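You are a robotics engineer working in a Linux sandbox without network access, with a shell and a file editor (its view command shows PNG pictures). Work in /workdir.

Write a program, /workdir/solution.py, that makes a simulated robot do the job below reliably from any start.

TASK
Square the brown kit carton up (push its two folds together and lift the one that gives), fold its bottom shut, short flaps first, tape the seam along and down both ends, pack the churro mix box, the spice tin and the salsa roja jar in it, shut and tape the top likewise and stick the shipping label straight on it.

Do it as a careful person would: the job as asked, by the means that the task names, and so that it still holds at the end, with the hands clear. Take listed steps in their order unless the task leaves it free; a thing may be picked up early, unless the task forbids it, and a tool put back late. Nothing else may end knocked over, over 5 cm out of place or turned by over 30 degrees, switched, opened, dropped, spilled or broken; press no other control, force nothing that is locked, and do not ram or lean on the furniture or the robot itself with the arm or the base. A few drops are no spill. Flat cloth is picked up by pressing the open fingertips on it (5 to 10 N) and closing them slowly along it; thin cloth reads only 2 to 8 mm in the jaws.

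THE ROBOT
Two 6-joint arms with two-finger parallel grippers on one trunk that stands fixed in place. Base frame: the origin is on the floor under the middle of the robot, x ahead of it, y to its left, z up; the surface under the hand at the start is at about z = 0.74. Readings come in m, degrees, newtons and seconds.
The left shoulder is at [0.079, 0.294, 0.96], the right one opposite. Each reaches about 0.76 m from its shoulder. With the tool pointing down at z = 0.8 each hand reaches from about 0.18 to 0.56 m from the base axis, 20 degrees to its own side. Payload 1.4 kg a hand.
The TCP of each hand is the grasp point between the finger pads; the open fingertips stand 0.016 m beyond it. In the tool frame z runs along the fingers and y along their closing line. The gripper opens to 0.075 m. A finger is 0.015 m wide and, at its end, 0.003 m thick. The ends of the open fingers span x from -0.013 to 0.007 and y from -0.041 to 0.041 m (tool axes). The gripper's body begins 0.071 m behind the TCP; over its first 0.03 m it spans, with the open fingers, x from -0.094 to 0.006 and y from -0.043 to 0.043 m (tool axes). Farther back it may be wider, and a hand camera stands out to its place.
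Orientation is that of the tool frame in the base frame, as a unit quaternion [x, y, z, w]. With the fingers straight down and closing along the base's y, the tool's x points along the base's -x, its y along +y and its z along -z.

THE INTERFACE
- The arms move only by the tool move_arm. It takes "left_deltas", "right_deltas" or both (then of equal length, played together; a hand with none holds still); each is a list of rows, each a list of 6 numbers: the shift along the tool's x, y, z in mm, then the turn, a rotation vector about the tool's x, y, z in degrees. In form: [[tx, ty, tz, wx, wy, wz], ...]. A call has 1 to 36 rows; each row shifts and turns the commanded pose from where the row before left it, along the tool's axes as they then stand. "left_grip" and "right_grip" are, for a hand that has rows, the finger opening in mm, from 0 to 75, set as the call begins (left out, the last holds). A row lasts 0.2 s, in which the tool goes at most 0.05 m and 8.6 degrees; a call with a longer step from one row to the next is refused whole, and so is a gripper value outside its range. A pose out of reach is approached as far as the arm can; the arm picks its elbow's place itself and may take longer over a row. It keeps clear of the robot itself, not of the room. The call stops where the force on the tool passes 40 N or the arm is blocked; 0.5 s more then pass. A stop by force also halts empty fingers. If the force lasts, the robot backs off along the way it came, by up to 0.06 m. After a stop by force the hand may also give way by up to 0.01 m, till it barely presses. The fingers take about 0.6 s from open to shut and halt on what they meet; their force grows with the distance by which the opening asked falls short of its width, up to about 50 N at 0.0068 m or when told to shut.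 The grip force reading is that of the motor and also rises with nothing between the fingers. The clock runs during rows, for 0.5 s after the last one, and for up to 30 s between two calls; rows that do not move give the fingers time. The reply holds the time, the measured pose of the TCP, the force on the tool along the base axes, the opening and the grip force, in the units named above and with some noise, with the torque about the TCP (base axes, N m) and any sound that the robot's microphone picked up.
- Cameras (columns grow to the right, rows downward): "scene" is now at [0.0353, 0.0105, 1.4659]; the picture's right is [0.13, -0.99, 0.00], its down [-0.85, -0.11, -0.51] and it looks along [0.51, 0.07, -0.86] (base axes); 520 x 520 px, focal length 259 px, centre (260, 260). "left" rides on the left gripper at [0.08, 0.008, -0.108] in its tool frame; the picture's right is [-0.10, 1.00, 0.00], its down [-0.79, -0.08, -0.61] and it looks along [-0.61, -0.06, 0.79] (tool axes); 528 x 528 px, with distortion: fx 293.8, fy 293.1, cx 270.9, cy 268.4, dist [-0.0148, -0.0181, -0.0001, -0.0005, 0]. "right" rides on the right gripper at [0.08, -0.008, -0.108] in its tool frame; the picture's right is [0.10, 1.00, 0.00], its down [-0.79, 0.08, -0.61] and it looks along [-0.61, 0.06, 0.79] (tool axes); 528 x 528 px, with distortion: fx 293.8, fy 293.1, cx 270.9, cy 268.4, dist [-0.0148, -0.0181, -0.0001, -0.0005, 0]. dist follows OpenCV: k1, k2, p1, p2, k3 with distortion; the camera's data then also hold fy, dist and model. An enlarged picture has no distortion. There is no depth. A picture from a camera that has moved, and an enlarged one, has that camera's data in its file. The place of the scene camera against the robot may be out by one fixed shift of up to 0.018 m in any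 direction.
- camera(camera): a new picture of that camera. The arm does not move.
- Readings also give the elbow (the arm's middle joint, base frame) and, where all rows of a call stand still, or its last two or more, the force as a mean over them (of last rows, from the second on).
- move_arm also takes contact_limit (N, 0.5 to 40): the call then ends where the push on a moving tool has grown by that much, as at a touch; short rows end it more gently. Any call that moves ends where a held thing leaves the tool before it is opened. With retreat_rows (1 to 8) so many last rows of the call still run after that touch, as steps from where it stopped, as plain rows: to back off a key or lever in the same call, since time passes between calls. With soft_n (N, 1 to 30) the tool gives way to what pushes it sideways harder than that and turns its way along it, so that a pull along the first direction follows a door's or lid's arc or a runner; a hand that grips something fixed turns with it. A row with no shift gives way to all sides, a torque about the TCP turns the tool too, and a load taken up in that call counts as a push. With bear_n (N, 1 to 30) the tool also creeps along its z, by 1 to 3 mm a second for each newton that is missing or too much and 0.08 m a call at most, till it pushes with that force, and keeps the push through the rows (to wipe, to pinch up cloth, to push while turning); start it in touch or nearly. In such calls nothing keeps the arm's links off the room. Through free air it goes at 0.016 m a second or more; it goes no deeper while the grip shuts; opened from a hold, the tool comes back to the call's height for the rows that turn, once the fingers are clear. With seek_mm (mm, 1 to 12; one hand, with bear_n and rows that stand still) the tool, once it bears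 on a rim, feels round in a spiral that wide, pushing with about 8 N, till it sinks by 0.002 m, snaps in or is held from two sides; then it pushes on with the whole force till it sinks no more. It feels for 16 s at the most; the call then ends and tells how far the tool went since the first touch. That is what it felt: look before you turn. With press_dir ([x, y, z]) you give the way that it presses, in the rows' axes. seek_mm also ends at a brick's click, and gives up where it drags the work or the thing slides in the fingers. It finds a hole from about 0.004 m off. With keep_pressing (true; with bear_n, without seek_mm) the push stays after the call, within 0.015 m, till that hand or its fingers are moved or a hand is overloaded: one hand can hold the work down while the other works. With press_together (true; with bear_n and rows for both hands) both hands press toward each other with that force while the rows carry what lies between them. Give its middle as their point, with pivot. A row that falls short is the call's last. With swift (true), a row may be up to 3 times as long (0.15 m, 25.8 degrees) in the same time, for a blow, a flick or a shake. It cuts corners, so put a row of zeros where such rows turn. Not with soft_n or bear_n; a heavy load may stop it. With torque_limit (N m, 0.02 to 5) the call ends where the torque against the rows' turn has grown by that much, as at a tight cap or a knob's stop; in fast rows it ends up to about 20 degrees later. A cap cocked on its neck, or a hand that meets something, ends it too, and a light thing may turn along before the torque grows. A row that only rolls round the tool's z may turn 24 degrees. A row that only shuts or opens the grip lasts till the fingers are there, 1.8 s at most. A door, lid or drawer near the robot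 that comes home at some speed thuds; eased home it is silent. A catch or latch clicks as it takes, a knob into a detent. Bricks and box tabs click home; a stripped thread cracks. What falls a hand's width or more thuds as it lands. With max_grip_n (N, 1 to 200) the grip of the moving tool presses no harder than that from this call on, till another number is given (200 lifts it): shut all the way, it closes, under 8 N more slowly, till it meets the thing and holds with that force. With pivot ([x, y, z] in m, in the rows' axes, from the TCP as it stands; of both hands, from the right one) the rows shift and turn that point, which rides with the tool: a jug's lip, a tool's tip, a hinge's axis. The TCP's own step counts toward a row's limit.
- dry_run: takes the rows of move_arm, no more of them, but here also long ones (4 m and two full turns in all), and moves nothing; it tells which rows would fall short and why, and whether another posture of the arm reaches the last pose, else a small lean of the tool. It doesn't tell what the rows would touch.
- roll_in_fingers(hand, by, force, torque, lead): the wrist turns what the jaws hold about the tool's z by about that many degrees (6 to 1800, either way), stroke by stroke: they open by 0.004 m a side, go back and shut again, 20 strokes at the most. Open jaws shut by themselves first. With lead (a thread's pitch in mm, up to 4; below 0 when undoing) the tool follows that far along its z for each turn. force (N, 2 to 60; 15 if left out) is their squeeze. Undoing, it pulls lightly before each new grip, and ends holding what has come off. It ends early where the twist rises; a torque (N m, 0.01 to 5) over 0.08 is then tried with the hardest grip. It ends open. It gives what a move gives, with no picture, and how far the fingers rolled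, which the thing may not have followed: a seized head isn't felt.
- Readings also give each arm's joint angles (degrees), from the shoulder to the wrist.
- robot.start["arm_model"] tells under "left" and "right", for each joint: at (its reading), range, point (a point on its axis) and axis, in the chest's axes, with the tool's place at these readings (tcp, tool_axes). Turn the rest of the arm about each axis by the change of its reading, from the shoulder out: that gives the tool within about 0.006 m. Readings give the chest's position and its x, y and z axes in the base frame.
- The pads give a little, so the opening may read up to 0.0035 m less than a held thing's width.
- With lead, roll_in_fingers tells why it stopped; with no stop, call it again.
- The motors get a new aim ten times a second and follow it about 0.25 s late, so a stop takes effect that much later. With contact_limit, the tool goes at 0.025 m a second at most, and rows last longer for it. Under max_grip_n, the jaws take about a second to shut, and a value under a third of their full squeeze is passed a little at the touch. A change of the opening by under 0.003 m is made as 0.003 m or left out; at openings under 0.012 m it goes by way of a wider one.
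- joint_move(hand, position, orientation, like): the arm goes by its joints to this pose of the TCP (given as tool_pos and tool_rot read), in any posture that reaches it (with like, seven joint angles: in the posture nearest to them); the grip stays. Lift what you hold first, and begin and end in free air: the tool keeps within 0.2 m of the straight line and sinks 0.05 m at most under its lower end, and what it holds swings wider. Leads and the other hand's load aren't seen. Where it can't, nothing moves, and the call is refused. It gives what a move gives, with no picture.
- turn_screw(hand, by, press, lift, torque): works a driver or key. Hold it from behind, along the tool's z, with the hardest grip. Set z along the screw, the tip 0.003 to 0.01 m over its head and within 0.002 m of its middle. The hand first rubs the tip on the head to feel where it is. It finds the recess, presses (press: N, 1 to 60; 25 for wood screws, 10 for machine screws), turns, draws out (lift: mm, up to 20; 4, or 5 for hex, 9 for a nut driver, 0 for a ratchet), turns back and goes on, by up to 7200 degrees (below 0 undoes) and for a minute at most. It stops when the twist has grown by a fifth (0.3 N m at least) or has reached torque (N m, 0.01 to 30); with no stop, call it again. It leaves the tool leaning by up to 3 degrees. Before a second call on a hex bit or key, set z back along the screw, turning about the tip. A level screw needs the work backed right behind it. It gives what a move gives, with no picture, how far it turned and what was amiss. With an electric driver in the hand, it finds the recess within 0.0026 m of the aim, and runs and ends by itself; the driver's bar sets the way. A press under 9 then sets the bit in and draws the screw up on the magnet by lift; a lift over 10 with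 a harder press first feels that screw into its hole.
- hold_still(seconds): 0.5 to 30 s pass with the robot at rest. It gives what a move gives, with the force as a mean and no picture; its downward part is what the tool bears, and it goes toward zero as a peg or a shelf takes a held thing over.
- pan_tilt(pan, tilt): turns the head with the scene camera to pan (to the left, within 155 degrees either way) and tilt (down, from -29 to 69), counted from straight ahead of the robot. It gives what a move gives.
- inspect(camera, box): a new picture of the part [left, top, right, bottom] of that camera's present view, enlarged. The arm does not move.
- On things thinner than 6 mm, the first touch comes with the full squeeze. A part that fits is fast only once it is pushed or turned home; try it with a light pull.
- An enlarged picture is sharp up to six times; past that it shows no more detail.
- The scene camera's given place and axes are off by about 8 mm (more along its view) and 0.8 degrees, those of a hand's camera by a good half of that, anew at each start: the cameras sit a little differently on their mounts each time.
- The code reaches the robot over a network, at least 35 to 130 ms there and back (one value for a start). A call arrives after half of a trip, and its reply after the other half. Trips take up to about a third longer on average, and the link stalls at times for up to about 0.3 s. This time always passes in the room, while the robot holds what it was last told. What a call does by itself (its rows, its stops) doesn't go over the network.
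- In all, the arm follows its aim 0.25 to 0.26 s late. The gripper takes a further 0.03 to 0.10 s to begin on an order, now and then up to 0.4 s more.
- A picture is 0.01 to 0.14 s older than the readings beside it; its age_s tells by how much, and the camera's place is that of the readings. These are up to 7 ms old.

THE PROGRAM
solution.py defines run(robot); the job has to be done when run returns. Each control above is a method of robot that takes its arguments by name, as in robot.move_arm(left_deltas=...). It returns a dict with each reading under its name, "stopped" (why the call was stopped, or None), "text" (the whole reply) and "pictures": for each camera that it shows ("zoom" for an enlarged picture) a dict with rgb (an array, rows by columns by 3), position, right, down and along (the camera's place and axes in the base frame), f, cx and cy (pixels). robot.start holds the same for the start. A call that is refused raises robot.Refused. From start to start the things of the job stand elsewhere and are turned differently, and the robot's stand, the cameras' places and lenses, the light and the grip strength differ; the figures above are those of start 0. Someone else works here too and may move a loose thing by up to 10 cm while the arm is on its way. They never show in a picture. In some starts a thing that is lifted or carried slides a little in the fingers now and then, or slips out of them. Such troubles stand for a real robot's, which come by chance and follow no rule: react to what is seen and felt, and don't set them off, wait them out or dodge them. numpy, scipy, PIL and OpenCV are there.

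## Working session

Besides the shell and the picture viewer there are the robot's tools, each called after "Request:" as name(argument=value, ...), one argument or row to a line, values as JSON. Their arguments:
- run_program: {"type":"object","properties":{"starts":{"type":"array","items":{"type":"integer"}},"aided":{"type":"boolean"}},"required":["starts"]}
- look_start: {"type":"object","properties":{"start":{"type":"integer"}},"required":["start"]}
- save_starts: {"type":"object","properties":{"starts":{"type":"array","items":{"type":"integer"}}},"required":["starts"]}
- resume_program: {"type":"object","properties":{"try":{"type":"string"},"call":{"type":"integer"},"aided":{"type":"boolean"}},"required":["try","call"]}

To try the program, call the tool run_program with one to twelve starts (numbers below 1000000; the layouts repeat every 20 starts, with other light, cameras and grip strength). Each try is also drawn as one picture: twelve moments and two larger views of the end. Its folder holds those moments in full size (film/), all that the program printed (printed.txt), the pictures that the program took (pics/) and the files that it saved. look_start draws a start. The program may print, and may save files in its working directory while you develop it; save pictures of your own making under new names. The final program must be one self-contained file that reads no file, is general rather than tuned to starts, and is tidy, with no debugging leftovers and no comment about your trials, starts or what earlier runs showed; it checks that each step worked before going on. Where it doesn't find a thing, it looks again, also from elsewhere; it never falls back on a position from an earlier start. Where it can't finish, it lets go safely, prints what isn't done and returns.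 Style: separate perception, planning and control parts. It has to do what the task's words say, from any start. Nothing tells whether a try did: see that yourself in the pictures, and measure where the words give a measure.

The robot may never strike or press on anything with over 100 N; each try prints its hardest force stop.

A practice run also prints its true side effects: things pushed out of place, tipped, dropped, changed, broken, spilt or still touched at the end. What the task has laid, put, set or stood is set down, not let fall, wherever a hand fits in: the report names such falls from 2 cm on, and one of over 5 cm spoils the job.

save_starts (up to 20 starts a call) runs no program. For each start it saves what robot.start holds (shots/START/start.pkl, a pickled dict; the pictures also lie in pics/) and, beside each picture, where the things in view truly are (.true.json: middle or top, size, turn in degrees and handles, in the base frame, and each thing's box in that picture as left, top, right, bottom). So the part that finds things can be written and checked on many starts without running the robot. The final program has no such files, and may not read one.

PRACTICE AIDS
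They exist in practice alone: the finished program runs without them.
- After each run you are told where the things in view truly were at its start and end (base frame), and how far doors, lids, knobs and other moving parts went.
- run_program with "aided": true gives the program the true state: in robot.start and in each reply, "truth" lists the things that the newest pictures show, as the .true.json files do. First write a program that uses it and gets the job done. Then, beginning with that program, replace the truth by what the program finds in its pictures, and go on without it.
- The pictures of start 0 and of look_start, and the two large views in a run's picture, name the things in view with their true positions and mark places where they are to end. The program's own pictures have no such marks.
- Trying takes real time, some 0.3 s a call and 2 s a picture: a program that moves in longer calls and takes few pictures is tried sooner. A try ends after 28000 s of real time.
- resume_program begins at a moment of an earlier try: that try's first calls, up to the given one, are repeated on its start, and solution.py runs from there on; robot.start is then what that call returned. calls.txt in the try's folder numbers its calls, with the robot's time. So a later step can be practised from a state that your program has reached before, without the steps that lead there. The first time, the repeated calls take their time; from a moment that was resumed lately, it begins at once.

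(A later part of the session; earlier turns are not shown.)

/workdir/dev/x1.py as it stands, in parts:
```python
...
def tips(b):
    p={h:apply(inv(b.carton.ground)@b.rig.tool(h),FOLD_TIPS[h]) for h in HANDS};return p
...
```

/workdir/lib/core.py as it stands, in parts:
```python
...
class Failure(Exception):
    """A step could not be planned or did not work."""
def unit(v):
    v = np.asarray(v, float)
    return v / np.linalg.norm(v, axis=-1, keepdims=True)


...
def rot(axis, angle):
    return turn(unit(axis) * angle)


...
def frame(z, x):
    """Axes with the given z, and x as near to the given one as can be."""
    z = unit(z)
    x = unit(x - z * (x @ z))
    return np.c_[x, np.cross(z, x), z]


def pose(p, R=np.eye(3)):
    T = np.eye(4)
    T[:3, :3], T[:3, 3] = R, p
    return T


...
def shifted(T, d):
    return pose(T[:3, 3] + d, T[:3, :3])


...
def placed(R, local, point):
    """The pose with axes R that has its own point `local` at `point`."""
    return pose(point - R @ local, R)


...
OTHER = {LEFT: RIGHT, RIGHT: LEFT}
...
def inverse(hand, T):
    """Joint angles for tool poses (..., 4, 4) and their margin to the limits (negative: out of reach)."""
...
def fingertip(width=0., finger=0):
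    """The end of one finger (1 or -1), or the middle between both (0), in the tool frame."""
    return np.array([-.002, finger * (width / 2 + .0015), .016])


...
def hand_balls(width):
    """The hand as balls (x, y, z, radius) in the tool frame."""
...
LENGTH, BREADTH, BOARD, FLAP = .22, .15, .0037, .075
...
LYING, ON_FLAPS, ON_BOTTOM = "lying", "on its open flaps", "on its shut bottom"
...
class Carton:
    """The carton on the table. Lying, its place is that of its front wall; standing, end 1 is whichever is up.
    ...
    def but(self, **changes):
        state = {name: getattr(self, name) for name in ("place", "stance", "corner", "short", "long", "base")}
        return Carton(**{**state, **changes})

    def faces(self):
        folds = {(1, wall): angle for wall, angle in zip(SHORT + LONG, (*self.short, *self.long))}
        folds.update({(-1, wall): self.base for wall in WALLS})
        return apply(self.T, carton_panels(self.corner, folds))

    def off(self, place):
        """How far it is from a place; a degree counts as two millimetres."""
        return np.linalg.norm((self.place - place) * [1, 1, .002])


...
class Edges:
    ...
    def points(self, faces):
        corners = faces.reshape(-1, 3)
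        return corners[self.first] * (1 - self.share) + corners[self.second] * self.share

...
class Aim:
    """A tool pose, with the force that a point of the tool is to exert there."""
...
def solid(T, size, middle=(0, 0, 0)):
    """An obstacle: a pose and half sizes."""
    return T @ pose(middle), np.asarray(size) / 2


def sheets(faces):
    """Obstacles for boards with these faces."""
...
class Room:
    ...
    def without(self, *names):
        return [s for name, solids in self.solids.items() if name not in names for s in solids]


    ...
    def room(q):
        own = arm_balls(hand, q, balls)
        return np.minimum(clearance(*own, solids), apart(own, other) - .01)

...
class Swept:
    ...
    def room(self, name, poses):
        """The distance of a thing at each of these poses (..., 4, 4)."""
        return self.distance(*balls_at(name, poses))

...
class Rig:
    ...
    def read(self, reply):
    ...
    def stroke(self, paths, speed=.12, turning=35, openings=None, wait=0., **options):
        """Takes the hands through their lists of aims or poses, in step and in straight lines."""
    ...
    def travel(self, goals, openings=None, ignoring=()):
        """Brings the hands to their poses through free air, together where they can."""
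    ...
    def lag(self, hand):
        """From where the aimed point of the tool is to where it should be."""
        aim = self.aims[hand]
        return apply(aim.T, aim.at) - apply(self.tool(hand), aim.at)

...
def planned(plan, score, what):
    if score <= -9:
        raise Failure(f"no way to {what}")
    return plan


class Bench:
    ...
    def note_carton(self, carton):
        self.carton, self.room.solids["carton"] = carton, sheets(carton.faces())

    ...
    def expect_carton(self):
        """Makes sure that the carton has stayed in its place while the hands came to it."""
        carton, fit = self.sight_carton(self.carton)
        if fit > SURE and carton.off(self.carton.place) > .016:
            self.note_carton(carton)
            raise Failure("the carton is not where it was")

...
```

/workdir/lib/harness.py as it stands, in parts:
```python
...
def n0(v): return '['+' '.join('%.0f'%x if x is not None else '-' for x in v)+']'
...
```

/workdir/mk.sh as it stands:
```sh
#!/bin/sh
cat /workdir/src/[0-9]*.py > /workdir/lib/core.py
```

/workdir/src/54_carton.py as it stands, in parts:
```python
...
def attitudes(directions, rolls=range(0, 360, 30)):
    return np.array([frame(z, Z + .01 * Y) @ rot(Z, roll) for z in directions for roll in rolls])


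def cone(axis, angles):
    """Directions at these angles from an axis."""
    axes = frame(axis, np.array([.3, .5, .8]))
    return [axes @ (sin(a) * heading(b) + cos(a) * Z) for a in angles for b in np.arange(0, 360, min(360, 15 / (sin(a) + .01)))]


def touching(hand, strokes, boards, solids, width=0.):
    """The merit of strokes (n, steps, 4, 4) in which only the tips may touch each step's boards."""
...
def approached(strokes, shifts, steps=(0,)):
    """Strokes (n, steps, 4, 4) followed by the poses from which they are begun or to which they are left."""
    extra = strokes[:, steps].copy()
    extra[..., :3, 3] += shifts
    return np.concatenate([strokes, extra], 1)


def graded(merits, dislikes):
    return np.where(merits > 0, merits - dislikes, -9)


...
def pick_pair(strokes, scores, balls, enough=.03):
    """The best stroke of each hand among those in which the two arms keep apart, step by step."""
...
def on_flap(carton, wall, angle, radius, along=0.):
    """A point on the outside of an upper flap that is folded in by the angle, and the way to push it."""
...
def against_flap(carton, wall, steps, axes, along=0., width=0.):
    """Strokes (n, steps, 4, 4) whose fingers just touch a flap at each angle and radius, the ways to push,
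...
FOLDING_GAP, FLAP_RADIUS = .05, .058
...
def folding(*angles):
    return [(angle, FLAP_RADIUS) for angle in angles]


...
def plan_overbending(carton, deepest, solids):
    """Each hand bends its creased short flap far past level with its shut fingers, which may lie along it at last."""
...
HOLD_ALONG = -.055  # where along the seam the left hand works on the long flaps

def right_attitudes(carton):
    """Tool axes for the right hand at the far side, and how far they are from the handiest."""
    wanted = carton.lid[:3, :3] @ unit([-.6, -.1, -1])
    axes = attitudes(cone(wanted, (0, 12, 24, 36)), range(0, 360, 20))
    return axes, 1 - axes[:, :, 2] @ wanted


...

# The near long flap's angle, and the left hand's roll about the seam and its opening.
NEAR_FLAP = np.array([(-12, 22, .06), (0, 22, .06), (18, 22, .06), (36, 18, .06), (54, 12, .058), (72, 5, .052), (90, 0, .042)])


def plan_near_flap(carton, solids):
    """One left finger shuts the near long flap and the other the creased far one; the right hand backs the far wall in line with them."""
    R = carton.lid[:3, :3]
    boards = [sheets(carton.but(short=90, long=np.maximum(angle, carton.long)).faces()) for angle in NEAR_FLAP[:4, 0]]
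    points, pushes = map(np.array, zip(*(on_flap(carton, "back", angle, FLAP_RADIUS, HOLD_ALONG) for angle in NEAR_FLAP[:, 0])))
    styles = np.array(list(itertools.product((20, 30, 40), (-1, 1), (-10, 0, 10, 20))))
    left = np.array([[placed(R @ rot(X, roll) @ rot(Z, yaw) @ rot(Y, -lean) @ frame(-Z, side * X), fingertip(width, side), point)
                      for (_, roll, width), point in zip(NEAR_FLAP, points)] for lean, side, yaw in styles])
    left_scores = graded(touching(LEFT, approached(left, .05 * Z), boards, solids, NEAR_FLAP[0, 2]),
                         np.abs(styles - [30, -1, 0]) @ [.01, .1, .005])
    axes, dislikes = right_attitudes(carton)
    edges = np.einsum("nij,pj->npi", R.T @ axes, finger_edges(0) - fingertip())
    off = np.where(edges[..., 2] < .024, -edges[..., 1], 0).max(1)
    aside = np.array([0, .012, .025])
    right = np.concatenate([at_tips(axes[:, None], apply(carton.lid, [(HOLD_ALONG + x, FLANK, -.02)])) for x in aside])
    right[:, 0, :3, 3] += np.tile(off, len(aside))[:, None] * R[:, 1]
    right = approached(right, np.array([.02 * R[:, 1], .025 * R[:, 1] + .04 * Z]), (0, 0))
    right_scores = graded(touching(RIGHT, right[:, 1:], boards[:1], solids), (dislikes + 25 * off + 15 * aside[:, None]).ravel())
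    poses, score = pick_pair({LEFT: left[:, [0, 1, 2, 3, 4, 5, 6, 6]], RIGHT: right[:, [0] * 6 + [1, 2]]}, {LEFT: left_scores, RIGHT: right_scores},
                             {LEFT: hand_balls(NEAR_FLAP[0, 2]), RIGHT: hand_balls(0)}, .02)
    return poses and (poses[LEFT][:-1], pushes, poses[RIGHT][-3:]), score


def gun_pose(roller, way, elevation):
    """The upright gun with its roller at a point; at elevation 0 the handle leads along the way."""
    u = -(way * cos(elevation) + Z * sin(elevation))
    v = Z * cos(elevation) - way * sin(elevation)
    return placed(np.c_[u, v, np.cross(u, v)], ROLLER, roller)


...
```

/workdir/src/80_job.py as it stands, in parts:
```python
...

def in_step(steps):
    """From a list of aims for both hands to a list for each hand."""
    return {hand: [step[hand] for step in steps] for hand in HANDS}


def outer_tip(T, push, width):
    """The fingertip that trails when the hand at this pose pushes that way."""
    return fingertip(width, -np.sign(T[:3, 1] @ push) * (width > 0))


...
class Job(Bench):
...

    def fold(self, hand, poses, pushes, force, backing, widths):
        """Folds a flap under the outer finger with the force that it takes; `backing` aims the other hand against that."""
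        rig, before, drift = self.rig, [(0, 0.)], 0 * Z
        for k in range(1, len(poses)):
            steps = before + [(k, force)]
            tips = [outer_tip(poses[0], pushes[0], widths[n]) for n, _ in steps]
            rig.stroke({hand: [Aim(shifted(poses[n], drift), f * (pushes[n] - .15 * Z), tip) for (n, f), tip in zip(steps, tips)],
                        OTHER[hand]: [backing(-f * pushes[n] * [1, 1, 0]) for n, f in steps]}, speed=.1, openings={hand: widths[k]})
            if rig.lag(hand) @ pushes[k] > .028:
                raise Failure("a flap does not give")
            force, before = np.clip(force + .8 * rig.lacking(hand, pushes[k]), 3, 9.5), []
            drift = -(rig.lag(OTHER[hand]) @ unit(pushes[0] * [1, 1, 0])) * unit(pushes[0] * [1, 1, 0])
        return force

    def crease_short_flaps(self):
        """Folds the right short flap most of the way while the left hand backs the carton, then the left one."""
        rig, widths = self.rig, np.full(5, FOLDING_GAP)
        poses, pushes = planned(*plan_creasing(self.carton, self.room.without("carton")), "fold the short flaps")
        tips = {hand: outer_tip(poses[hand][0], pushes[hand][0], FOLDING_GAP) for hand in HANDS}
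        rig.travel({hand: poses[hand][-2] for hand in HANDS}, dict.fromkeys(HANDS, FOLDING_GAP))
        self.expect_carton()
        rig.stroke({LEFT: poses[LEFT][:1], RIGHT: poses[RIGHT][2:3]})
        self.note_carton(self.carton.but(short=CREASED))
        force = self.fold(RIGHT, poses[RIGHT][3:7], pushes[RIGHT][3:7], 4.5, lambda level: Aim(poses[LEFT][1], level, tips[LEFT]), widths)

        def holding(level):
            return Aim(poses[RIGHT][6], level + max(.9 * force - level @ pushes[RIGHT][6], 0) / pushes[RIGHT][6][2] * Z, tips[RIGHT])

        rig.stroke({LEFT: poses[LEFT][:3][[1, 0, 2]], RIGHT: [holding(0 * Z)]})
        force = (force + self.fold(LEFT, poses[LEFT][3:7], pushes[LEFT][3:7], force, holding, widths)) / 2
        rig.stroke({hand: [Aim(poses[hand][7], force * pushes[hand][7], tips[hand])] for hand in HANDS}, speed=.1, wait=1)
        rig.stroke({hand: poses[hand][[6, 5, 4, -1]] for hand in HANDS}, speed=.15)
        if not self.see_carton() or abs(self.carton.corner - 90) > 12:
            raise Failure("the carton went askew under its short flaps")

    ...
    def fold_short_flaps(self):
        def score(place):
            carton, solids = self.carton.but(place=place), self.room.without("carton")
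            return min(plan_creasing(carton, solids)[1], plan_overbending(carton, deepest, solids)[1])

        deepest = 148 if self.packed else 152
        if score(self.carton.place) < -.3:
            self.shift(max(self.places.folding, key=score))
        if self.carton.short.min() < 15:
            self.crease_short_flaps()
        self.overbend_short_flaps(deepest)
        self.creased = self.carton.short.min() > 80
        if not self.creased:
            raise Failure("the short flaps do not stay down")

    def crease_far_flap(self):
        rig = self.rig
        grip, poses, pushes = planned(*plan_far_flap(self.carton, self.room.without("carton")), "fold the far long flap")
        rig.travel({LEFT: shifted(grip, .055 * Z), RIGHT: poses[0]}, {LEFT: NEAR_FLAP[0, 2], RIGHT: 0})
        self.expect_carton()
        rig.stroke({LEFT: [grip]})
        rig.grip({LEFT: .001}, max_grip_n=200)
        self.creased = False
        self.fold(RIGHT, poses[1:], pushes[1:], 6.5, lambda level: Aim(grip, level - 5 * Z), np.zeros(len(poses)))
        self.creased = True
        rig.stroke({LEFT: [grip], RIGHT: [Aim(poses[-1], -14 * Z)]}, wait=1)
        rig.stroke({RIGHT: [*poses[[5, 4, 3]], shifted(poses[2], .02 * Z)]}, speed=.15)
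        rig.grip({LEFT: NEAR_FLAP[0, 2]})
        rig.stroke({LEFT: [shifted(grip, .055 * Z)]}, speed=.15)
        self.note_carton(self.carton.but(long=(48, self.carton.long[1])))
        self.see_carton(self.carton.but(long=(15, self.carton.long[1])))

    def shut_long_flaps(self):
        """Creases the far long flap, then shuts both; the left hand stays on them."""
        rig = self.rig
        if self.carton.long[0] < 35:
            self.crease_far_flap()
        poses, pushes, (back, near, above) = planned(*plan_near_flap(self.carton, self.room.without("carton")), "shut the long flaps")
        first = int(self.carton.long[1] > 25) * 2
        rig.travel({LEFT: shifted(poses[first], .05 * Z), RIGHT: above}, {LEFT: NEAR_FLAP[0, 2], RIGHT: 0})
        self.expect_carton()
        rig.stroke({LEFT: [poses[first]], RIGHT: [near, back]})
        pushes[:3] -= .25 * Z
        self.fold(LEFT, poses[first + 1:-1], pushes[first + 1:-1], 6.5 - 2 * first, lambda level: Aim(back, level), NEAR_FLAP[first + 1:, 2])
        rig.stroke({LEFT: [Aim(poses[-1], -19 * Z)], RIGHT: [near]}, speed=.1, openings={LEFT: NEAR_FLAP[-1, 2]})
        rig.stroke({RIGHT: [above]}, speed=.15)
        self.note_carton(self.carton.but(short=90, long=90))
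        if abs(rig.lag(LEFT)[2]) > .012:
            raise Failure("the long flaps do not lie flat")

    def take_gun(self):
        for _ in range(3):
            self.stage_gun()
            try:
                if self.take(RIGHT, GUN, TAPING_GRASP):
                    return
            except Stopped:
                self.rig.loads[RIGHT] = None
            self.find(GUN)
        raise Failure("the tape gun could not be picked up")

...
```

```bash
cd /workdir && grep -E "crease_short" runs/047_start16/trace.txt | cut -c1-190; cat src/70_bench.py src/75_roller.py src/35_find.py
```

```text
77 131s fold_short_flaps/crease_short_flaps/travel L lag[-1 -1 0] F[2 3 2] w50 R lag[2 0 3] F[1 -1 1] w50 | [378 -55 866] -79 90 c86 [0 0 1 -0]  
81 133s fold_short_flaps/crease_short_flaps/stroke L lag[-0 -1 3] F[-0 1 1] w50 R lag[1 -0 -2] F[-1 -6 -3] w50 | [378 -55 866] -79 90 c86 [0 0 1 -0]  
82 134s crease_short_flaps/fold/stroke R lag[2 -1 -3] F[6 3 3] w50 L lag[-0 -1 2] F[-2 4 2] w50 | [376 -48 866] -80 90 c85 [0 17 1 8]  
83 135s crease_short_flaps/fold/stroke R lag[4 -1 -5] F[5 -2 2] w50 L lag[-1 -1 2] F[-2 0 0] w50 | [376 -48 866] -80 90 c85 [0 38 -1 8]  
84 136s crease_short_flaps/fold/stroke R lag[8 0 -2] F[5 -0 5] w50 L lag[-1 -1 2] F[-3 0 -2] w50 | [376 -48 866] -80 90 c85 [0 54 -3 7]  
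85 137s fold_short_flaps/crease_short_flaps/stroke L lag[-1 0 -2] F[2 1 -2] w50 R lag[8 1 -3] F[2 -1 4] w50 | [376 -48 866] -80 90 c85 [0 55 -3 1]  
86 139s crease_short_flaps/fold/stroke L lag[-2 -3 -2] F[-6 -2 1] w50 R lag[4 -0 -0] F[5 1 2] w50 | [376 -48 866] -80 90 c85 [0 55 -3 23]  
87 140s crease_short_flaps/fold/stroke L lag[-5 -5 -6] F[-8 -2 1] w50 R lag[4 -0 -1] F[4 -1 3] w50 | [376 -48 866] -80 90 c85 [-2 56 -3 48]  
88 141s crease_short_flaps/fold/stroke L lag[-8 -5 -6] F[-3 1 4] w50 R lag[4 -0 -2] F[4 -0 3] w50 | [377 -50 866] -80 90 c86 [-3 57 -2 65]  
89 143s fold_short_flaps/crease_short_flaps/stroke L lag[-7 -4 -4] F[-2 1 5] w50 R lag[5 -1 -5] F[1 1 4] w50 | [377 -51 866] -80 90 c87 [-2 80 -2 80]  
90 144s fold_short_flaps/crease_short_flaps/stroke L lag[-1 0 -3] F[-1 -1 -2] w50 R lag[0 -0 -1] F[-0 -3 -3] w50 | [377 -51 866] -80 90 c87 [-2 41 -2 41]  


# ======================================================================================
# Control: keeping track of the things on the table, and carrying them
# ======================================================================================

SURE, LIKELY = .4, .3  # the least fits at which a thing counts as seen
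NEAR, FAR = (.02, .02, 8), (.12, .12, 30)


def planned(plan, score, what):
    if score <= -9:
        raise Failure(f"no way to {what}")
    return plan


class Bench:
    def __init__(self, robot):
        self.room = Room()
        self.rig = Rig(robot, self.room)
        self.table = None
        self.carton = None
        self.poses, self.homes = {}, {}
        self.packed = {}  # poses in the carton
        self.lost = set()

    def rest(self, *hands):
        goals = {hand: rest_pose(hand) for hand in hands if gap(self.rig.tool(hand), rest_pose(hand))[0] > .04}
        if goals:
            self.rig.travel(goals)

    def idle_hands(self):
        return [hand for hand in HANDS if self.rig.idle(hand)]

    def overview(self):
        return [self.rig.view("scene", CORNERS * [.3, .24, .04] + [.5, y, TABLE + .04]) for y in (.25, -.17, -.6)]

    def survey(self):
        """Finds all things and calibrates the arms and cameras on them."""
        rig, room = self.rig, self.room
        room.solids["unknown"] = UNKNOWN
        rig.face_table()
        rig.travel({hand: rest_pose(hand) for hand in HANDS}, dict.fromkeys(HANDS, OPEN))
        views = self.overview()
        self.table, (carton, fit) = find_table(views), find_flat_carton(views)
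        if fit < .15:
            raise Failure("the flat carton is not to be seen")
        carton = carton.place
        found = {name: find_thing(views, name, whereabouts(name, carton, self.table)) for name in SHAPES}
        looks = [look_poses(hand, apply(planar(*carton, TABLE), [.075 - .11 * SIDE[hand], 0, 0]), room.without(), 5)
                 for hand in HANDS]
        for poses in zip(*looks):
            rig.travel(dict(zip(HANDS, poses)))
            views += [rig.view(hand) for hand in HANDS]
        calibration, carton, places, share = calibrate(views, carton, {n: p for n, (p, q) in found.items() if q > SURE})
        if share < .6:
            raise Failure("the cameras do not agree on the things' places")
        rig.recalibrate(calibration)
        self.table = find_table(views[:3])
        room.solids[LEAFLET] = leaflet_solids(find_leaflet(views[:3], carton)[0])
        self.note_carton(Carton(carton, corner=FLAT))
        self.poses = {}
        for name, place in places.items():
            self.confirm(name, views, resting(name, *place))
        for name in sorted(set(SHAPES) - set(self.poses)):
            self.find(name, whereabouts(name, carton, self.table), views)
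        room.solids["feeder"] = [solid(self.poses[LABEL], FEEDER_SIZE, FEEDER_MIDDLE)]
        del room.solids["unknown"]

    def note(self, name, T):
        self.poses[name], self.room.solids[name] = T, thing_solids(name, T)
        self.lost.discard(name)

    def note_carton(self, carton):
        self.carton, self.room.solids["carton"] = carton, sheets(carton.faces())

    def sight_carton(self, *guesses):
        """The best fit of the carton in a new view, near the guesses or else far around them; the first is favoured."""
        views = [self.rig.view("scene", self.carton.T[:3, 3] + CORNERS * [.2, .25, .1])]
        fits = [fit_carton(views, guess, NEAR) for guess in guesses]
        if max(fit for _, fit in fits) < .5:
            fits += [fit_carton(views, guess, FAR) for guess in guesses]
        return fits[np.argmax([fit + .04 * (k % len(guesses) == 0) for k, (_, fit) in enumerate(fits)])]

    def see_carton(self, *other_guesses):
        """Measures the carton, with the idle hands out of the way where they hide too much of it."""
        carton, fit = self.sight_carton(self.carton, *other_guesses)
        if fit < SURE and self.idle_hands():
            self.rest(*self.idle_hands())
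            carton, fit = self.sight_carton(self.carton, *other_guesses)
        if fit > LIKELY:
            self.note_carton(carton)
        return fit > LIKELY

    def expect_carton(self):
        """Makes sure that the carton has stayed in its place while the hands came to it."""
        carton, fit = self.sight_carton(self.carton)
        if fit > SURE and carton.off(self.carton.place) > .016:
            self.note_carton(carton)
            raise Failure("the carton is not where it was")

    def confirm(self, name, views, T):
        """Whether the views show the thing about at this pose; if so, its true pose is noted."""
        place, fit = fit_thing(views, name, place_of(T), (.012, .012, 8))
        if fit > SURE:
            self.note(name, resting(name, *place))
        return fit > SURE

    def find(self, name, where=None, views=()):
        """Looks for a thing with the scene camera, then with the idle hands from above."""
        rig, where = self.rig, where or on_table(self.table)
        others = [apply(T, ROLL * (other == GUN)) for other, T in self.poses.items()
                  if other != name and other in self.room.solids]

        def allowed(x, y):
            return np.all([where(x, y)] + [np.hypot(x - p[0], y - p[1]) > .035 for p in others], 0)

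        if not views:
            self.rest(*self.idle_hands())
        views = list(views) or self.overview()
        lookouts = [(hand, np.array([self.table[0] + depth, SIDE[hand] * y, TABLE]))
                    for hand in sorted(self.idle_hands(), reverse=name == GUN)
                    for depth, y in ((.15, .15), (.25, .05), (.15, .35 if hand == LEFT else .5))]
        for hand, target in [(None, None)] + lookouts:
            if hand:
                self.rest(*set(self.idle_hands()) - {hand})
                rig.travel({hand: look_poses(hand, target, self.room.without(), 1)[0]})
                views.append(rig.view(hand))
            place, fit = max((find_thing(some, name, allowed) for some in (views, views[-1:])), key=lambda found: found[1])
            if fit > SURE:
                return self.note(name, resting(name, *place))
        raise Failure(f"the {name} is not to be seen")

    def take(self, hand, name, grasp):
        """Picks a thing up; false if it is not where it was or is missed."""
        rig = self.rig
        rig.travel({hand: backed(self.poses[name] @ grasp, APPROACH)}, {hand: OPEN})
        if not self.confirm(name, [rig.view(hand)], self.poses[name]):
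            return False
        at = self.poses[name] @ grasp
        rig.stroke({hand: [backed(at, .045), at]}, wait=.2)
        if gap(rig.tool(hand), at)[0] < .012:
            rig.grip({hand: 0}, max_grip_n=SQUEEZES[name])
            if abs(rig.widths[hand] - gripped_width(name)) < .006:
                del self.room.solids[name]
                self.homes.setdefault(name, self.poses[name])
                rig.loads[hand] = Load(name, inv(rig.tool(hand)) @ self.poses[name], WEIGHTS[name], ROLL * (name == GUN))
                rig.stroke({hand: [shifted(at, (.05 if name == GUN else .02) * Z)]})
                return True
        rig.grip({hand: OPEN}, max_grip_n=200)
        rig.stroke({hand: [backed(at, APPROACH)]})
        return False

    def put(self, hand, goal):
        """Sets what the hand holds down at the goal and backs away."""
        rig, load = self.rig, self.rig.loads[hand]
        at = goal @ inv(load.T)
        rig.travel({hand: shifted(at, (.04 if load.name == GUN else .02) * Z)})
        rig.stroke({hand: [shifted(at, -.002 * Z)]}, speed=.08)
        if not rig.holds(hand):
            raise Failure(f"the {load.name} has slipped out of the fingers")
        rig.loads[hand] = None
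        rig.stroke({hand: [at]})
        rig.grip({hand: OPEN}, max_grip_n=200)
        self.note(load.name, resting(load.name, *place_of(rig.tool(hand) @ load.T)))
        rig.stroke({hand: [backed(at, APPROACH)]}, speed=.2)
        if not self.confirm(load.name, [rig.view(hand)], self.poses[load.name]):
            self.find(load.name)

    def carry(self, name, choose, hands=HANDS):
        """Carries a thing to the best of the goals; choose() gives these and their costs."""
        for _ in range(3):
            hand, grasp, goal = plan_transfer(name, self.poses[name], *choose(), self.room.without(name), hands)
            self.rest(*set(self.idle_hands()) - {hand})
            if self.take(hand, name, grasp):
                return self.put(hand, goal)
            self.find(name)
        raise Failure(f"the {name} could not be picked up")

    def back_off(self):
        """Draws the hands back from whatever they touch, each the way that gains it most room."""
        rig, solids = self.rig, self.room.without()
        for hand in HANDS:
            if rig.loads[hand] and not rig.holds(hand):
                self.lost.add(rig.loads[hand].name)
                rig.loads[hand] = None
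            if not rig.loads[hand] and rig.openings[hand] < rig.widths[hand] - .0015:
                rig.grip({hand: min(rig.widths[hand] + .015, OPEN)}, max_grip_n=200)
        rig.stroke({hand: [rig.tool(hand)] for hand in HANDS})
        for _ in range(3):
            paths = {}
            for hand in HANDS:
                T = rig.tool(hand)
                ways = unit([Z, -T[:3, 2], Z - T[:3, 2], Z - T[:3, 2] + SIDE[hand] * Y - X])
                margin, room = ease(hand, np.array([T] + [shifted(T, .045 * way) for way in ways]), rig.balls(hand), solids)
                if room[0] < .025 and (margin[1:] > 0).any():
                    paths[hand] = [shifted(T, .045 * ways[room[1:].argmax()])]
            if paths:
                rig.stroke(paths, speed=.08)

    def let_go(self):
        """Frees the hands, sets down what they hold and takes them to their rests."""
        self.back_off()
        for hand in HANDS:
            load = self.rig.loads[hand]
            if load and load.name != LABEL:
                self.put(hand, self.poses[load.name])
        self.rest(*HANDS)


# ======================================================================================
# Control: the tape gun's roller
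# ======================================================================================

LAYING = 6.5  # the force with which tape is rolled on


class Roller:
    """Guides the roller along the tape's way. Sight and touch tell by how much it is off its reckoned place."""

    def __init__(self, rig, carton):
        self.rig, self.carton = rig, carton
        self.error, self.doubt = np.zeros(3), .012 ** 2 * np.eye(3)
        self.drag = 0.

    def learn(self, direction, value, noise):
        gain = self.doubt @ direction / (direction @ self.doubt @ direction + noise ** 2)
        self.error = self.error + gain * (value - self.error @ direction)
        self.doubt = self.doubt - np.outer(gain, direction @ self.doubt)

    def sight(self):
        """Measures the gun with the scene camera; false if its hub is hidden."""
        gun = self.rig.tool(RIGHT) @ self.rig.loads[RIGHT].T
        view = self.rig.view("scene", apply(gun, HUB) + .06 * CORNERS, bare=[RIGHT])
        values, directions, fit = find_hub(view, gun)
        if fit > SURE:
            for direction, value in zip(directions, values):
                self.learn(direction, value, .002)
        return fit > SURE

    def aim(self, along, elevation, off=0., force=0., drag=0.):
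        gun, push = on_seam(self.carton, along, elevation, off)
        held = self.rig.loads[RIGHT].T
        way = np.cross(push, gun[:3, 2])
        return Aim(shifted(gun, -self.error) @ inv(held), force * push + drag * way, apply(held, ROLLER))

    def glide(self, *steps, speed=.12):
        """Takes the roller through places (along, elevation, off) without pressing."""
        self.rig.stroke({RIGHT: [self.aim(*step) for step in steps]}, speed=speed)

    def bear(self, along, elevation, force=LAYING, rolling=True):
        """Rolls to the place under the force, or comes down on it; true if tape was heard to run."""
        rig = self.rig
        rig.stroke({RIGHT: [self.aim(along, elevation, 0, force, rolling * self.drag)]}, speed=.1)
        gun, push = on_seam(self.carton, along, elevation)
        exerted = rig.exerted(RIGHT)
        self.doubt = self.doubt + .003 ** 2 * np.outer(push, push)
        if exerted @ push > 1.5:
            self.learn(push, (self.error + rig.lag(RIGHT)) @ push, .001)
        self.drag = np.clip(exerted @ np.cross(push, gun[:3, 2]), -1.5, 2.5)
        return rig.heard("rip")

    def stick(self, start, end, elevation):
        """Presses tape on a wall and rolls it on; true if it took."""
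        ran = self.bear(start, elevation, rolling=False)
        if not ran:
            ran = self.bear(start, elevation, LAYING + 1.5, rolling=False)
        return self.bear(end, elevation) or ran


# ======================================================================================
# Perception: finding the things
# ======================================================================================

COLOURS = {BOX: "teal", TIN: "warm lump", JAR: "warm lump", GUN: "warm", LABEL: "white"}
TELLTALES = {BOX: ("teal", .06), TIN: ("orange", .055), JAR: ("red", .04), GUN: ("orange", .1), LABEL: ("white", .08)}


def thing_faces(name, place):
    return apply(resting(name, *place), SHAPES[name][0])


def flat_carton_faces(place):
    return Carton(place, corner=FLAT).faces()


def fit_thing(views, name, guess, spread):
    """The place (x, y, yaw) of a thing near a guess, and how well it fits, from 0 to 1."""
    colour = COLOURS[name]
    place, covered = search_place(all_over(views, thing_faces(name, (0, 0, 0))), colour, guess, spread)
    place, share, count = fit_edges(views, lambda v: thing_faces(name, v), colour, place, (.01, .01, 10), (.008, .004))
    return place, share * min(1, count / 12) * ramp(covered, .5, .8)


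def find_thing(views, name, allowed):
    """Looks for a thing wherever allowed(x, y) holds."""
    telltale, size = TELLTALES[name]
    plan = colour_map(views, telltale, SHAPES[name][1]) * allowed(GRID[..., 0], GRID[..., 1])
    best = None, 0
    for x, y in peaks(plan, size, 3):
        if name == GUN:
            guesses = [((x, y, 0) - rot(Z, yaw) @ ROLL + yaw * Z, (.03, .03, 15)) for yaw in range(-180, 180, 20)]
            handle = all_over(views, thing_faces(GUN, (0, 0, 0))[:6])
            guess, spread = guesses[coverage(handle, "red", np.array([g for g, _ in guesses])).argmax()]
        else:
            guess, spread = (x, y, -90), (.02, .02, 0 if name == JAR else 90)
        best = max(best, fit_thing(views, name, guess, spread), key=lambda found: found[1])
    return best


def find_hub(view, gun):
    """How far the hub of the gun with about this pose lies off, across the line of sight, and how well it fits."""
    disc = apply(gun, drum(HUB_RADIUS, 0, HUB, 24)[24:])
    across = frame(apply(gun, HUB) - view.T[:3, 3], X)[:, :2].T
    rings = apply(gun, [HUB + share * HUB_RADIUS * heading(a) for share in (.5, .85, 1.25) for a in range(0, 360, 15)])
    shifts = np.array(list(itertools.product(np.arange(-.036, .037, .003), repeat=2)))
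    paint, clear = view.look("red", rings + (shifts @ across)[:, None])
    start = shifts[((2 * paint - 1) * clear * np.repeat([1, 1, -1], 24)).sum(1).argmax()]
    middle = apply(gun, HUB)
    values, share, count = fit_edges([view], lambda v: middle + (disc - middle) * v[2] + v[:2] @ across, "red",
                                     [*start, 1], (.01, .01, .01), (.006, .004))
    return values[:2], across, share * min(1, count / 12)


def play(carton):
    """The angles of the carton that may differ from what is believed, and by about how much."""
    if carton.corner == FLAT:
        return {}
    if carton.stance == LYING or carton.long.min() > 45:
        return dict(corner=7 if carton.loose else 1.5)
    return dict(corner=4 if carton.loose else 1.5, short=10 if carton.short.min() > 15 else 2, long=2)


def fit_carton(views, guess, spread):
    """The carton near a guess and how well it fits."""
    free = play(guess)
    sizes = [np.size(getattr(guess, name)) for name in free]

    def model(values):
        parts = np.split(values[3:], np.cumsum(sizes)[:-1])
        return guess.but(place=values[:3], **{name: part.squeeze()[()] for name, part in zip(free, parts)})

    values = np.concatenate([guess.place] + [np.ravel(getattr(guess, name)) for name in free])
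    stages = [((.012, .03, .06), spread)] if spread[0] > .03 else []
    for depths, spread in stages + [((.004, .01, .02), np.minimum(spread, (.025, .025, 10)))]:
        probes = [around_outline(view, model(values).faces(), values[:3], depths) for view in views]
        values[:3], covered = search_place(probes, "card", values[:3], spread, 4, 300)
    values, share, count = fit_edges(views, lambda v: model(v).faces(), "card", values,
                                     np.r_[.01, .01, 4, np.repeat(list(free.values()), sizes)], (.009, .006, .004))
    return model(values), share * min(1, count / 60) * ramp(covered, .55, .7)


def find_flat_carton(views):
    plan = colour_map(views, "card", TABLE + .01) * (GRID[..., 1] < .2)
    fits = [fit_carton(views, Carton((x, y + .075, -90), corner=FLAT), (.08, .08, 50)) for x, y in peaks(plan, .25, 2)]
    return max(fits, key=lambda found: found[1], default=(None, 0))


def find_table(views):
    """The table top's front, left and right edge."""
    wood = colour_map(views, "wood", TABLE) > .5
    rows, columns = np.flatnonzero(wood.sum(1) > .3 / GRID_STEP), np.flatnonzero(wood.sum(0) > .15 / GRID_STEP)
    if not len(rows) or not len(columns):
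        raise Failure("the table is not to be seen")
    return GRID[rows[0], 0, 0], GRID[0, columns[-1], 1], GRID[0, columns[0], 1]


def find_leaflet(views, behind):
    """The place of the foot of the leaflet that leans behind the given point; x runs along the foot."""
    xs, half = np.linspace(-1, 1, 25), LEAFLET_SIZE[0] / 2
    sheet = [(x * (half - .005), h * sin(LEAFLET_LEAN), TABLE + h * cos(LEAFLET_LEAN)) for x in xs for h in (.006, .015, .03)]
    table = [(x * half, -d, TABLE) for x in xs for d in (.006, .018)]
    table += [(side * (half + d), y, TABLE) for side in (-1, 1) for d in (.01, .025, .04) for y in (0, .01, .02)]
    wanted = np.arange(len(sheet) + len(table)) < len(sheet)
    probes = [(view, np.array(sheet + table), wanted) for view in views]
    return search_place(probes, "white", (behind[0] + .3, behind[1], -90), (.17, .25, 30), 6, 1500)


def on_table(table):
    front, left, right = table
    return lambda x, y: (x > front - .02) & (x < front + .55) & (y > right) & (y < left + .02)


def whereabouts(name, carton, table):
    """Where a thing is looked for at first: the tape gun right of the carton, the rest left of it."""
    front, left, right = table
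    return on_table((front, carton[1], right) if name == GUN else (front, left, carton[1] - .1))
```

```bash
cd /workdir && python - <<'E'
import re
p='src/54_carton.py';s=open(p).read()
a=s.index('def right_attitudes');b=s.index('def gun_pose')
s=s[:a].rstrip('\n')+'''
# The near long flap's angle, and the left hand's roll about the seam and its opening.
NEAR_FLAP = np.array([(-12, 8, .06), (0, 8, .06), (18, 8, .06), (36, 8, .06), (54, 8, .058), (72, 5, .052), (90, 0, .042)])


def plan_long_flaps(carton, solids):
    """The right fingertip folds the far flap while the left hand grips the near one, and pins it while a left finger folds the near one."""
    R, steps, pushes = carton.lid[:3, :3], folding(-20, 0, 18, 36, 52, 70, 90), {}

    def boards(far, near):
        return sheets(carton.but(short=90, long=np.maximum([far, near], 0)).faces())

    handiest = R @ unit([-.6, -.1, -1])
    axes = attitudes(cone(handiest, (0, 12, 24, 36)), range(0, 360, 20))
    right, pushes[RIGHT], off = against_flap(carton, "front", steps, axes, HOLD_ALONG + .06)
    scores = {RIGHT: graded(touching(RIGHT, right, [boards(angle, 0) for angle, _ in steps], solids),
                            1 - axes[:, :, 2] @ handiest + 30 * off[:, 2:].max(1))}
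    points, pushes[LEFT] = map(np.array, zip(*(on_flap(carton, "back", angle, FLAP_RADIUS, HOLD_ALONG) for angle in NEAR_FLAP[:, 0])))
    styles = np.array(list(itertools.product((10, 20, 30, 40), (-1, 1), (-10, 0, 10, 20))))
    left = np.array([[pose(points[1] + BOARD / 2 * pushes[LEFT][1] - .01 * Z, R @ rot(Y, -lean) @ frame(-Z, side * X))]
                     + [placed(R @ rot(X, roll) @ rot(Z, yaw) @ rot(Y, -lean) @ frame(-Z, side * X), fingertip(width, side), point)
                        for (_, roll, width), point in zip(NEAR_FLAP, points)] for lean, side, yaw in styles])
    merits = touching(LEFT, approached(left, .055 * Z), [boards(0, 0)] + [boards(90, angle) for angle in NEAR_FLAP[:4, 0]], solids, NEAR_FLAP[0, 2])
    scores[LEFT] = graded(merits, np.abs(styles - [25, -1, 0]) @ [.01, .1, .005])
    poses, score = pick_pair({LEFT: left[:, [0] * 6 + [*range(8)]], RIGHT: right[:, [*range(7)] + [6] * 7]}, scores,
                             {LEFT: hand_balls(NEAR_FLAP[0, 2]), RIGHT: hand_balls(0)}, .02)
    return poses and (poses[LEFT][0], poses[RIGHT][:7], poses[LEFT][7:], pushes), score


'''+s[b:]
open(p,'w').write(s)

p='src/80_job.py';s=open(p).read()
a=s.index('    def fold(self');b=s.index('    def crease_short_flaps')
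s=s[:a]+'''    def fold(self, hand, poses, pushes, widths, force, steep, backing=None):
        """Folds a flap under the outer finger, step by step as it gives, and returns the force that this took.

        The finger also bears toward the crease with the share `steep`; `backing` aims the other hand against the push.
        """
        rig, other, way = self.rig, OTHER[hand], unit(pushes[0] * [1, 1, 0])
        k, steps, origin = 1, [(0, 0.)], rig.lag(other)
        bearing = pushes - steep * (Z - pushes[:, 2:] * pushes)
        for _ in range(len(poses) + 5):
            steps, drift = steps + [(k, force)], bool(backing) * (origin - rig.lag(other)) @ way * way
            paths = {hand: [Aim(shifted(poses[n], drift), f * bearing[n], outer_tip(poses[0], way, widths[n])) for n, f in steps]}
            if backing:
                paths[other] = [backing(-f * pushes[n] * [1, 1, 0]) for n, f in steps]
            rig.stroke(paths, speed=.1, openings={hand: widths[k]})
            lacking = rig.lacking(hand, pushes[k])
            force = np.clip(force + max(.8 * lacking, .4 * lacking), 3, 13)
            k, steps = k + int(rig.lag(hand) @ pushes[k] < .009 or k == len(poses) - 1), []
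            if k == len(poses):
                return force
        raise Failure("a flap does not give")

'''+s[b:]
s=s.replace("self.fold(RIGHT, poses[RIGHT][3:7], pushes[RIGHT][3:7], 4.5, lambda level: Aim(poses[LEFT][1], level, tips[LEFT]), widths)",
 "self.fold(RIGHT, poses[RIGHT][3:7], pushes[RIGHT][3:7], widths, 4.5, .2, lambda level: Aim(poses[LEFT][1], level, tips[LEFT]))")
s=s.replace("self.fold(LEFT, poses[LEFT][3:7], pushes[LEFT][3:7], force, holding, widths)","self.fold(LEFT, poses[LEFT][3:7], pushes[LEFT][3:7], widths, force, .2, holding)")
a=s.index('    def crease_far_flap');b=s.index('    def take_gun')
s=s[:a]+'''    def shut_long_flaps(self):
        """Folds the far long flap and pins it, then folds the near one; the left hand stays on both."""
        rig, widths = self.rig, NEAR_FLAP[:, 2]
        grip, far, near, pushes = planned(*plan_long_flaps(self.carton, self.room.without("carton")), "shut the long flaps")
        rig.travel({LEFT: shifted(grip, .055 * Z), RIGHT: far[0]}, {LEFT: widths[0], RIGHT: 0})
        self.expect_carton()
        rig.stroke({LEFT: [grip]})
        origin = rig.lag(LEFT)
        rig.grip({LEFT: .001}, max_grip_n=200)
        gripped, self.creased = rig.widths[LEFT] > .0015, False
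        self.fold(RIGHT, far[1:], pushes[RIGHT][1:], 0 * widths, 6.5, .2, (lambda level: Aim(grip, level - 5 * Z)) if gripped else None)
        self.creased = True
        self.note_carton(self.carton.but(long=(50, self.carton.long[1])))
        rig.stroke({LEFT: [grip], RIGHT: [Aim(far[-1], -PINNING * Z)]})
        way = pushes[LEFT][1]
        near = [shifted(T, gripped * (origin - rig.lag(LEFT)) @ way * way) for T in near]
        rig.grip({LEFT: widths[0]})
        rig.stroke({LEFT: near[:1]})
        self.fold(LEFT, near[1:-1], pushes[LEFT][1:-1], widths[1:], 6.5, .7)
        self.note_carton(self.carton.but(long=50))
        rig.stroke({LEFT: [Aim(near[-1], -PINNING * Z)]}, speed=.1, openings={LEFT: widths[-1]})
        rig.stroke({RIGHT: [far[-1], shifted(far[-1], .04 * Z)]}, speed=.15)
        if abs(rig.lag(LEFT)[2]) > .012 or abs(rig.lag(LEFT) @ way) > .025:
            raise Failure("the long flaps do not lie flat")
        self.note_carton(self.carton.but(short=90, long=90))

'''+s[b:]
s=s.replace('''def in_step(steps)''','''PINNING = 19.  # the force that holds flaps down and the carton in its place


def in_step(steps)''',1)
s=s.replace("deepest = 148 if self.packed else 152","deepest = 148 if self.packed else 156")
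open(p,'w').write(s)
E
./mk.sh; cat > /tmp/t1.py <<'E'
import sys;sys.path.insert(0,'/workdir/lib')
from harness import *
import time
solids=[solid(pose([.6,0,.7]),[.8,2,.08])]
for st in (ON_FLAPS,ON_BOTTOM):
  for x in (.425,.45,.475):
    row=[]
    for yaw in (-92,-82,-74):
        c=Carton((x,-.165,yaw),st,short=88);t=time.time();p,s=plan_long_flaps(c,solids);o=plan_overbending(c,156 if st==ON_FLAPS else 148,solids)[1]
        row.append('%.2f/%.2f'%(s,o)+(' L%s R%s'%(n0(p[2][1][:3,2]@c.lid[:3,:3]*100),n0(p[1][-1][:3,2]@c.lid[:3,:3]*100)) if p else ''))
    print(st[:9],x,row,'%.2f'%(time.time()-t))
E
python /tmp/t1.py
```

```text
on its op 0.425 ['0.26/-0.50 L[63 22 -74] R[-29 26 -92]', '0.19/-0.45 L[63 22 -74] R[-46 33 -83]', '-0.03/-0.57 L[63 22 -74] R[-74 39 -54]'] 0.48
on its op 0.45 ['0.20/-1.44 L[63 22 -74] R[-50 33 -80]', '0.02/-0.85 L[63 22 -74] R[-78 36 -52]', '-0.03/-0.67 L[63 22 -74] R[-74 39 -54]'] 0.38
on its op 0.475 ['0.08/-9.00 L[63 22 -74] R[-43 52 -74]', '-0.05/-1.57 L[63 22 -74] R[-78 36 -52]', '-0.95/-9.00 L[63 22 -74] R[-33 50 -80]'] 0.32
on its sh 0.425 ['0.31/0.24 L[49 21 -85] R[-53 12 -84]', '0.26/0.36 L[63 22 -74] R[-26 23 -94]', '0.21/0.36 L[63 22 -74] R[-43 32 -84]'] 0.65
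on its sh 0.45 ['0.26/0.24 L[63 22 -74] R[-29 26 -92]', '0.19/0.29 L[63 22 -74] R[-46 33 -83]', '0.19/0.22 L[63 22 -74] R[-43 32 -84]'] 0.56
on its sh 0.475 ['0.20/-0.38 L[63 22 -74] R[-50 33 -80]', '0.05/0.16 L[49 21 -85] R[-78 36 -52]', '-0.03/0.12 L[63 22 -74] R[-74 39 -54]'] 0.52
```

```bash
cd /workdir && sed -i 's/deepest = 148 if self.packed else 156/deepest = 148 if self.packed else 152/' src/80_job.py && ./mk.sh && grep -n "def merit" -A14 src/5*.py | head -40; grep -n "def ease" -A10 src/5*.py; cat > /tmp/t2.py <<'E'
import sys;sys.path.insert(0,'/workdir/lib')
from harness import *
import core
solids=[solid(pose([.6,0,.7]),[.8,2,.08])]
pp=core.pick_pair
def spy(strokes,scores,*a):
    print(np.round(scores[LEFT].reshape(4,2,4)[:,0],2)); 
    for k in (0,8,16,24): print(n0(inverse(LEFT,strokes[LEFT][k,7])[0]))
    return pp(strokes,scores,*a)
core.pick_pair=spy
c=Carton((.45,-.165,-82),ON_FLAPS,short=88);p,s=plan_long_flaps(c,solids)
E
python /tmp/t2.py
```

```text
src/50_room.py:102:def merit(hand, strokes, balls, solids, enough=.02):
src/50_room.py-103-    """For strokes (n, steps, 4, 4): positive where all steps are in reach and clear, 1 where they amply are."""
src/50_room.py-104-    strokes = np.asarray(strokes)
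src/50_room.py-105-    result = np.minimum((inverse(hand, strokes)[1].min(-1) - 3) / 12, 1)
src/50_room.py-106-    for part in np.array_split(np.flatnonzero(result > 0), 1 + len(result) * strokes.shape[1] // 2000):
src/50_room.py-107-        if len(part):
src/50_room.py-108-            result[part] = np.minimum(result[part], ease(hand, strokes[part], balls, solids)[1].min(-1) / enough)
src/50_room.py-109-    return result
src/50_room.py-110-
src/50_room.py-111-
src/50_room.py-112-def joint_line(hand, a, b, step=.02):
src/50_room.py-113-    """Joint angles from a to b, so close that no part of the arm jumps farther than the step."""
src/50_room.py-114-    travel = np.radians(np.abs(b - a)) @ [.5, .5, .4, .28, .22, .14]
src/50_room.py-115-    return np.linspace(a, b, 2 + int(travel / step))
src/50_room.py-116-
src/50_room.py:93:def ease(hand, poses, balls, solids):
src/50_room.py-94-    """For tool poses (..., 4, 4): the joints' margin and the clearance of the arm."""
src/50_room.py-95-    q, margin = inverse(hand, poses)
src/50_room.py-96-    clear = np.full(margin.shape, -1.)
src/50_room.py-97-    if (margin > 0).any():
src/50_room.py-98-        clear[margin > 0] = clearance(*arm_balls(hand, q[margin > 0], balls), solids)
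src/50_room.py-99-    return margin, clear
src/50_room.py-100-
src/50_room.py-101-
src/50_room.py-102-def merit(hand, strokes, balls, solids, enough=.02):
src/50_room.py-103-    """For strokes (n, steps, 4, 4): positive where all steps are in reach and clear, 1 where they amply are."""
[[-9.   -9.   -9.   -9.  ]
 [-9.   -9.   -9.   -9.  ]
 [-9.   -9.   -9.   -9.  ]
 [-0.11  0.17  0.27  0.27]]
[56 61 14 94 91 -37]
[54 59 14 87 84 -39]
[51 44 43 66 77 -40]
[48 33 65 48 69 -40]
```

```bash
cd /workdir && sed -i 's/itertools.product((10, 20, 30, 40), (-1, 1), (-10, 0, 10, 20))/itertools.product((20, 30, 40, 50), (-1, 1), (-10, 0, 10, 20))/' src/54_carton.py
time N=9 ./dd 0 1 2 3 4 5 6 7 8 9 10 11
```

```text
== 0
== time 612 cpu 79 pics 71 beyond []
== 1
== time 631 cpu 92 pics 71 beyond []
== 2
== time 619 cpu 87 pics 71 beyond []
== 3
[59 106s] FAIL stand_up/roll_up/lead/planned no way to take the carton by a flap
[63 112s] FAIL stand_up/roll_up/lead/planned no way to take the carton by a flap
[65 115s] FAIL stand_up/roll_up/lead/planned no way to take the carton by a flap
[67 117s] FAIL stand_up/roll_up/lead/planned no way to take the carton by a flap
  File "/workdir/lib/core.py", line 2511, in roll_up
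  File "/workdir/lib/core.py", line 2481, in lead
  File "/workdir/lib/core.py", line 2021, in planned
== time 121 cpu 36 pics 26 beyond []
== 4
== time 612 cpu 88 pics 69 beyond []
== 5
== time 595 cpu 57 pics 73 beyond [(343, 'left', -2), (345, 'left', -2)]
== 6
== time 595 cpu 55 pics 71 beyond []
== 7
== time 600 cpu 71 pics 71 beyond []
== 8
== time 618 cpu 93 pics 71 beyond []
== 9
== time 589 cpu 87 pics 65 beyond []
== 10
== time 572 cpu 66 pics 67 beyond []
== 11
== time 574 cpu 59 pics 69 beyond []
real	7m40.129s
user	14m45.099s
sys	0m12.393s
```

```bash
cd /workdir && cat dev/m2.py; cat lib/rooms.py | cut -c1-200; grep -E "see|DONE|FAIL" /tmp/d3.txt | head -12 | cut -c1-150
```

```text
import sys;sys.path.insert(0,'/workdir/lib')
from rooms import *
import time
for k in range(12):
    l=LAY[k];S=room_of(l).without();t=time.time();P=Places(Carton(l['carton'],corner=FLAT),l['table'],S,thing_solids(GUN,resting(GUN,*l['things'][GUN])));t=time.time()-t
    g,s=P.upright(Carton(P.squaring+DRIFT),S);L=Carton(P.turning,short=90,long=90);g2,s2=P.upright(L,S)
    print(k,P.squaring,'%.1f'%P.squaring_score,g.place,'%.1f'%s,P.turning,'%.1f'%plan_turning(L.but(stance=ON_FLAPS),L,-90,S)[1],g2.place,'%.1f %.1fs'%(s2,t))
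import sys;sys.path.insert(0,'/workdir/lib')
from mock import *
np.set_printoptions(precision=2,suppress=True,linewidth=200)
def room_of(l):
    r=Room();r.solids[LEAFLET]=leaflet_solids(l['leaflet']);T=resting(LABEL,*l['things'][LABEL]);r.solids['feeder']=[solid(T,FEEDER_SIZE,FEEDER_MIDDLE)];r.solids[LABEL]=thing_solids(LABEL,T);return r
if __name__=='__main__':
  for s in (5,8,11,2,0):
    l=LAY[s];c=Carton(l['carton'],corner=FLAT);r=room_of(l)
    for h,sts in ((LEFT,[(10,0),(10,20),(20,30),(30,30)]),(RIGHT,[(0,0),(0,-30),(16,-10)])):
      for st in sts:
        P=squaring_strokes(c,dict.fromkeys(HANDS,st))[h];q,m=inverse(h,P);cl=clearance(*arm_balls(h,q,hand_balls(0)),r.without())
        print(s,h,st,m.round(),(cl*1e3).round(),q[m.argmin()].round())
[21 20s] DONE 0 finding the things
[46 75s]  see slide_flat/expect_carton 0.41 lying [377 -142 -60] c2 [0 0 0 0] err False c0 [- - - -]
[49 83s]  see square_up/slide_flat 0.72 lying [369 -80 -95] c2 [0 0 0 0] err False c0 [- - - -]
[51 87s]  see break_open/expect_carton 0.72 lying [369 -79 -95] c2 [0 0 0 0] err False c0 [- - - -]
[59 106s]  see square_up/square 0.77 lying [370 -66 -95] c90 [0 0 0 0] err False c0 [- - - -]
[59 106s] DONE 1 squaring the carton
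[59 106s] FAIL stand_up/roll_up/lead/planned no way to take the carton by a flap
[63 112s]  see whole/recover 0.77 lying [369 -66 -95] c90 [0 0 0 0] err False c0 [- - - -]
[63 112s] FAIL stand_up/roll_up/lead/planned no way to take the carton by a flap
[65 115s]  see whole/recover 0.79 lying [368 -66 -95] c90 [0 0 0 0] err False c0 [- - - -]
[65 115s] FAIL stand_up/roll_up/lead/planned no way to take the carton by a flap
[67 117s]  see whole/recover 0.77 lying [368 -66 -95] c90 [0 0 0 0] err False c0 [- - - -]
```

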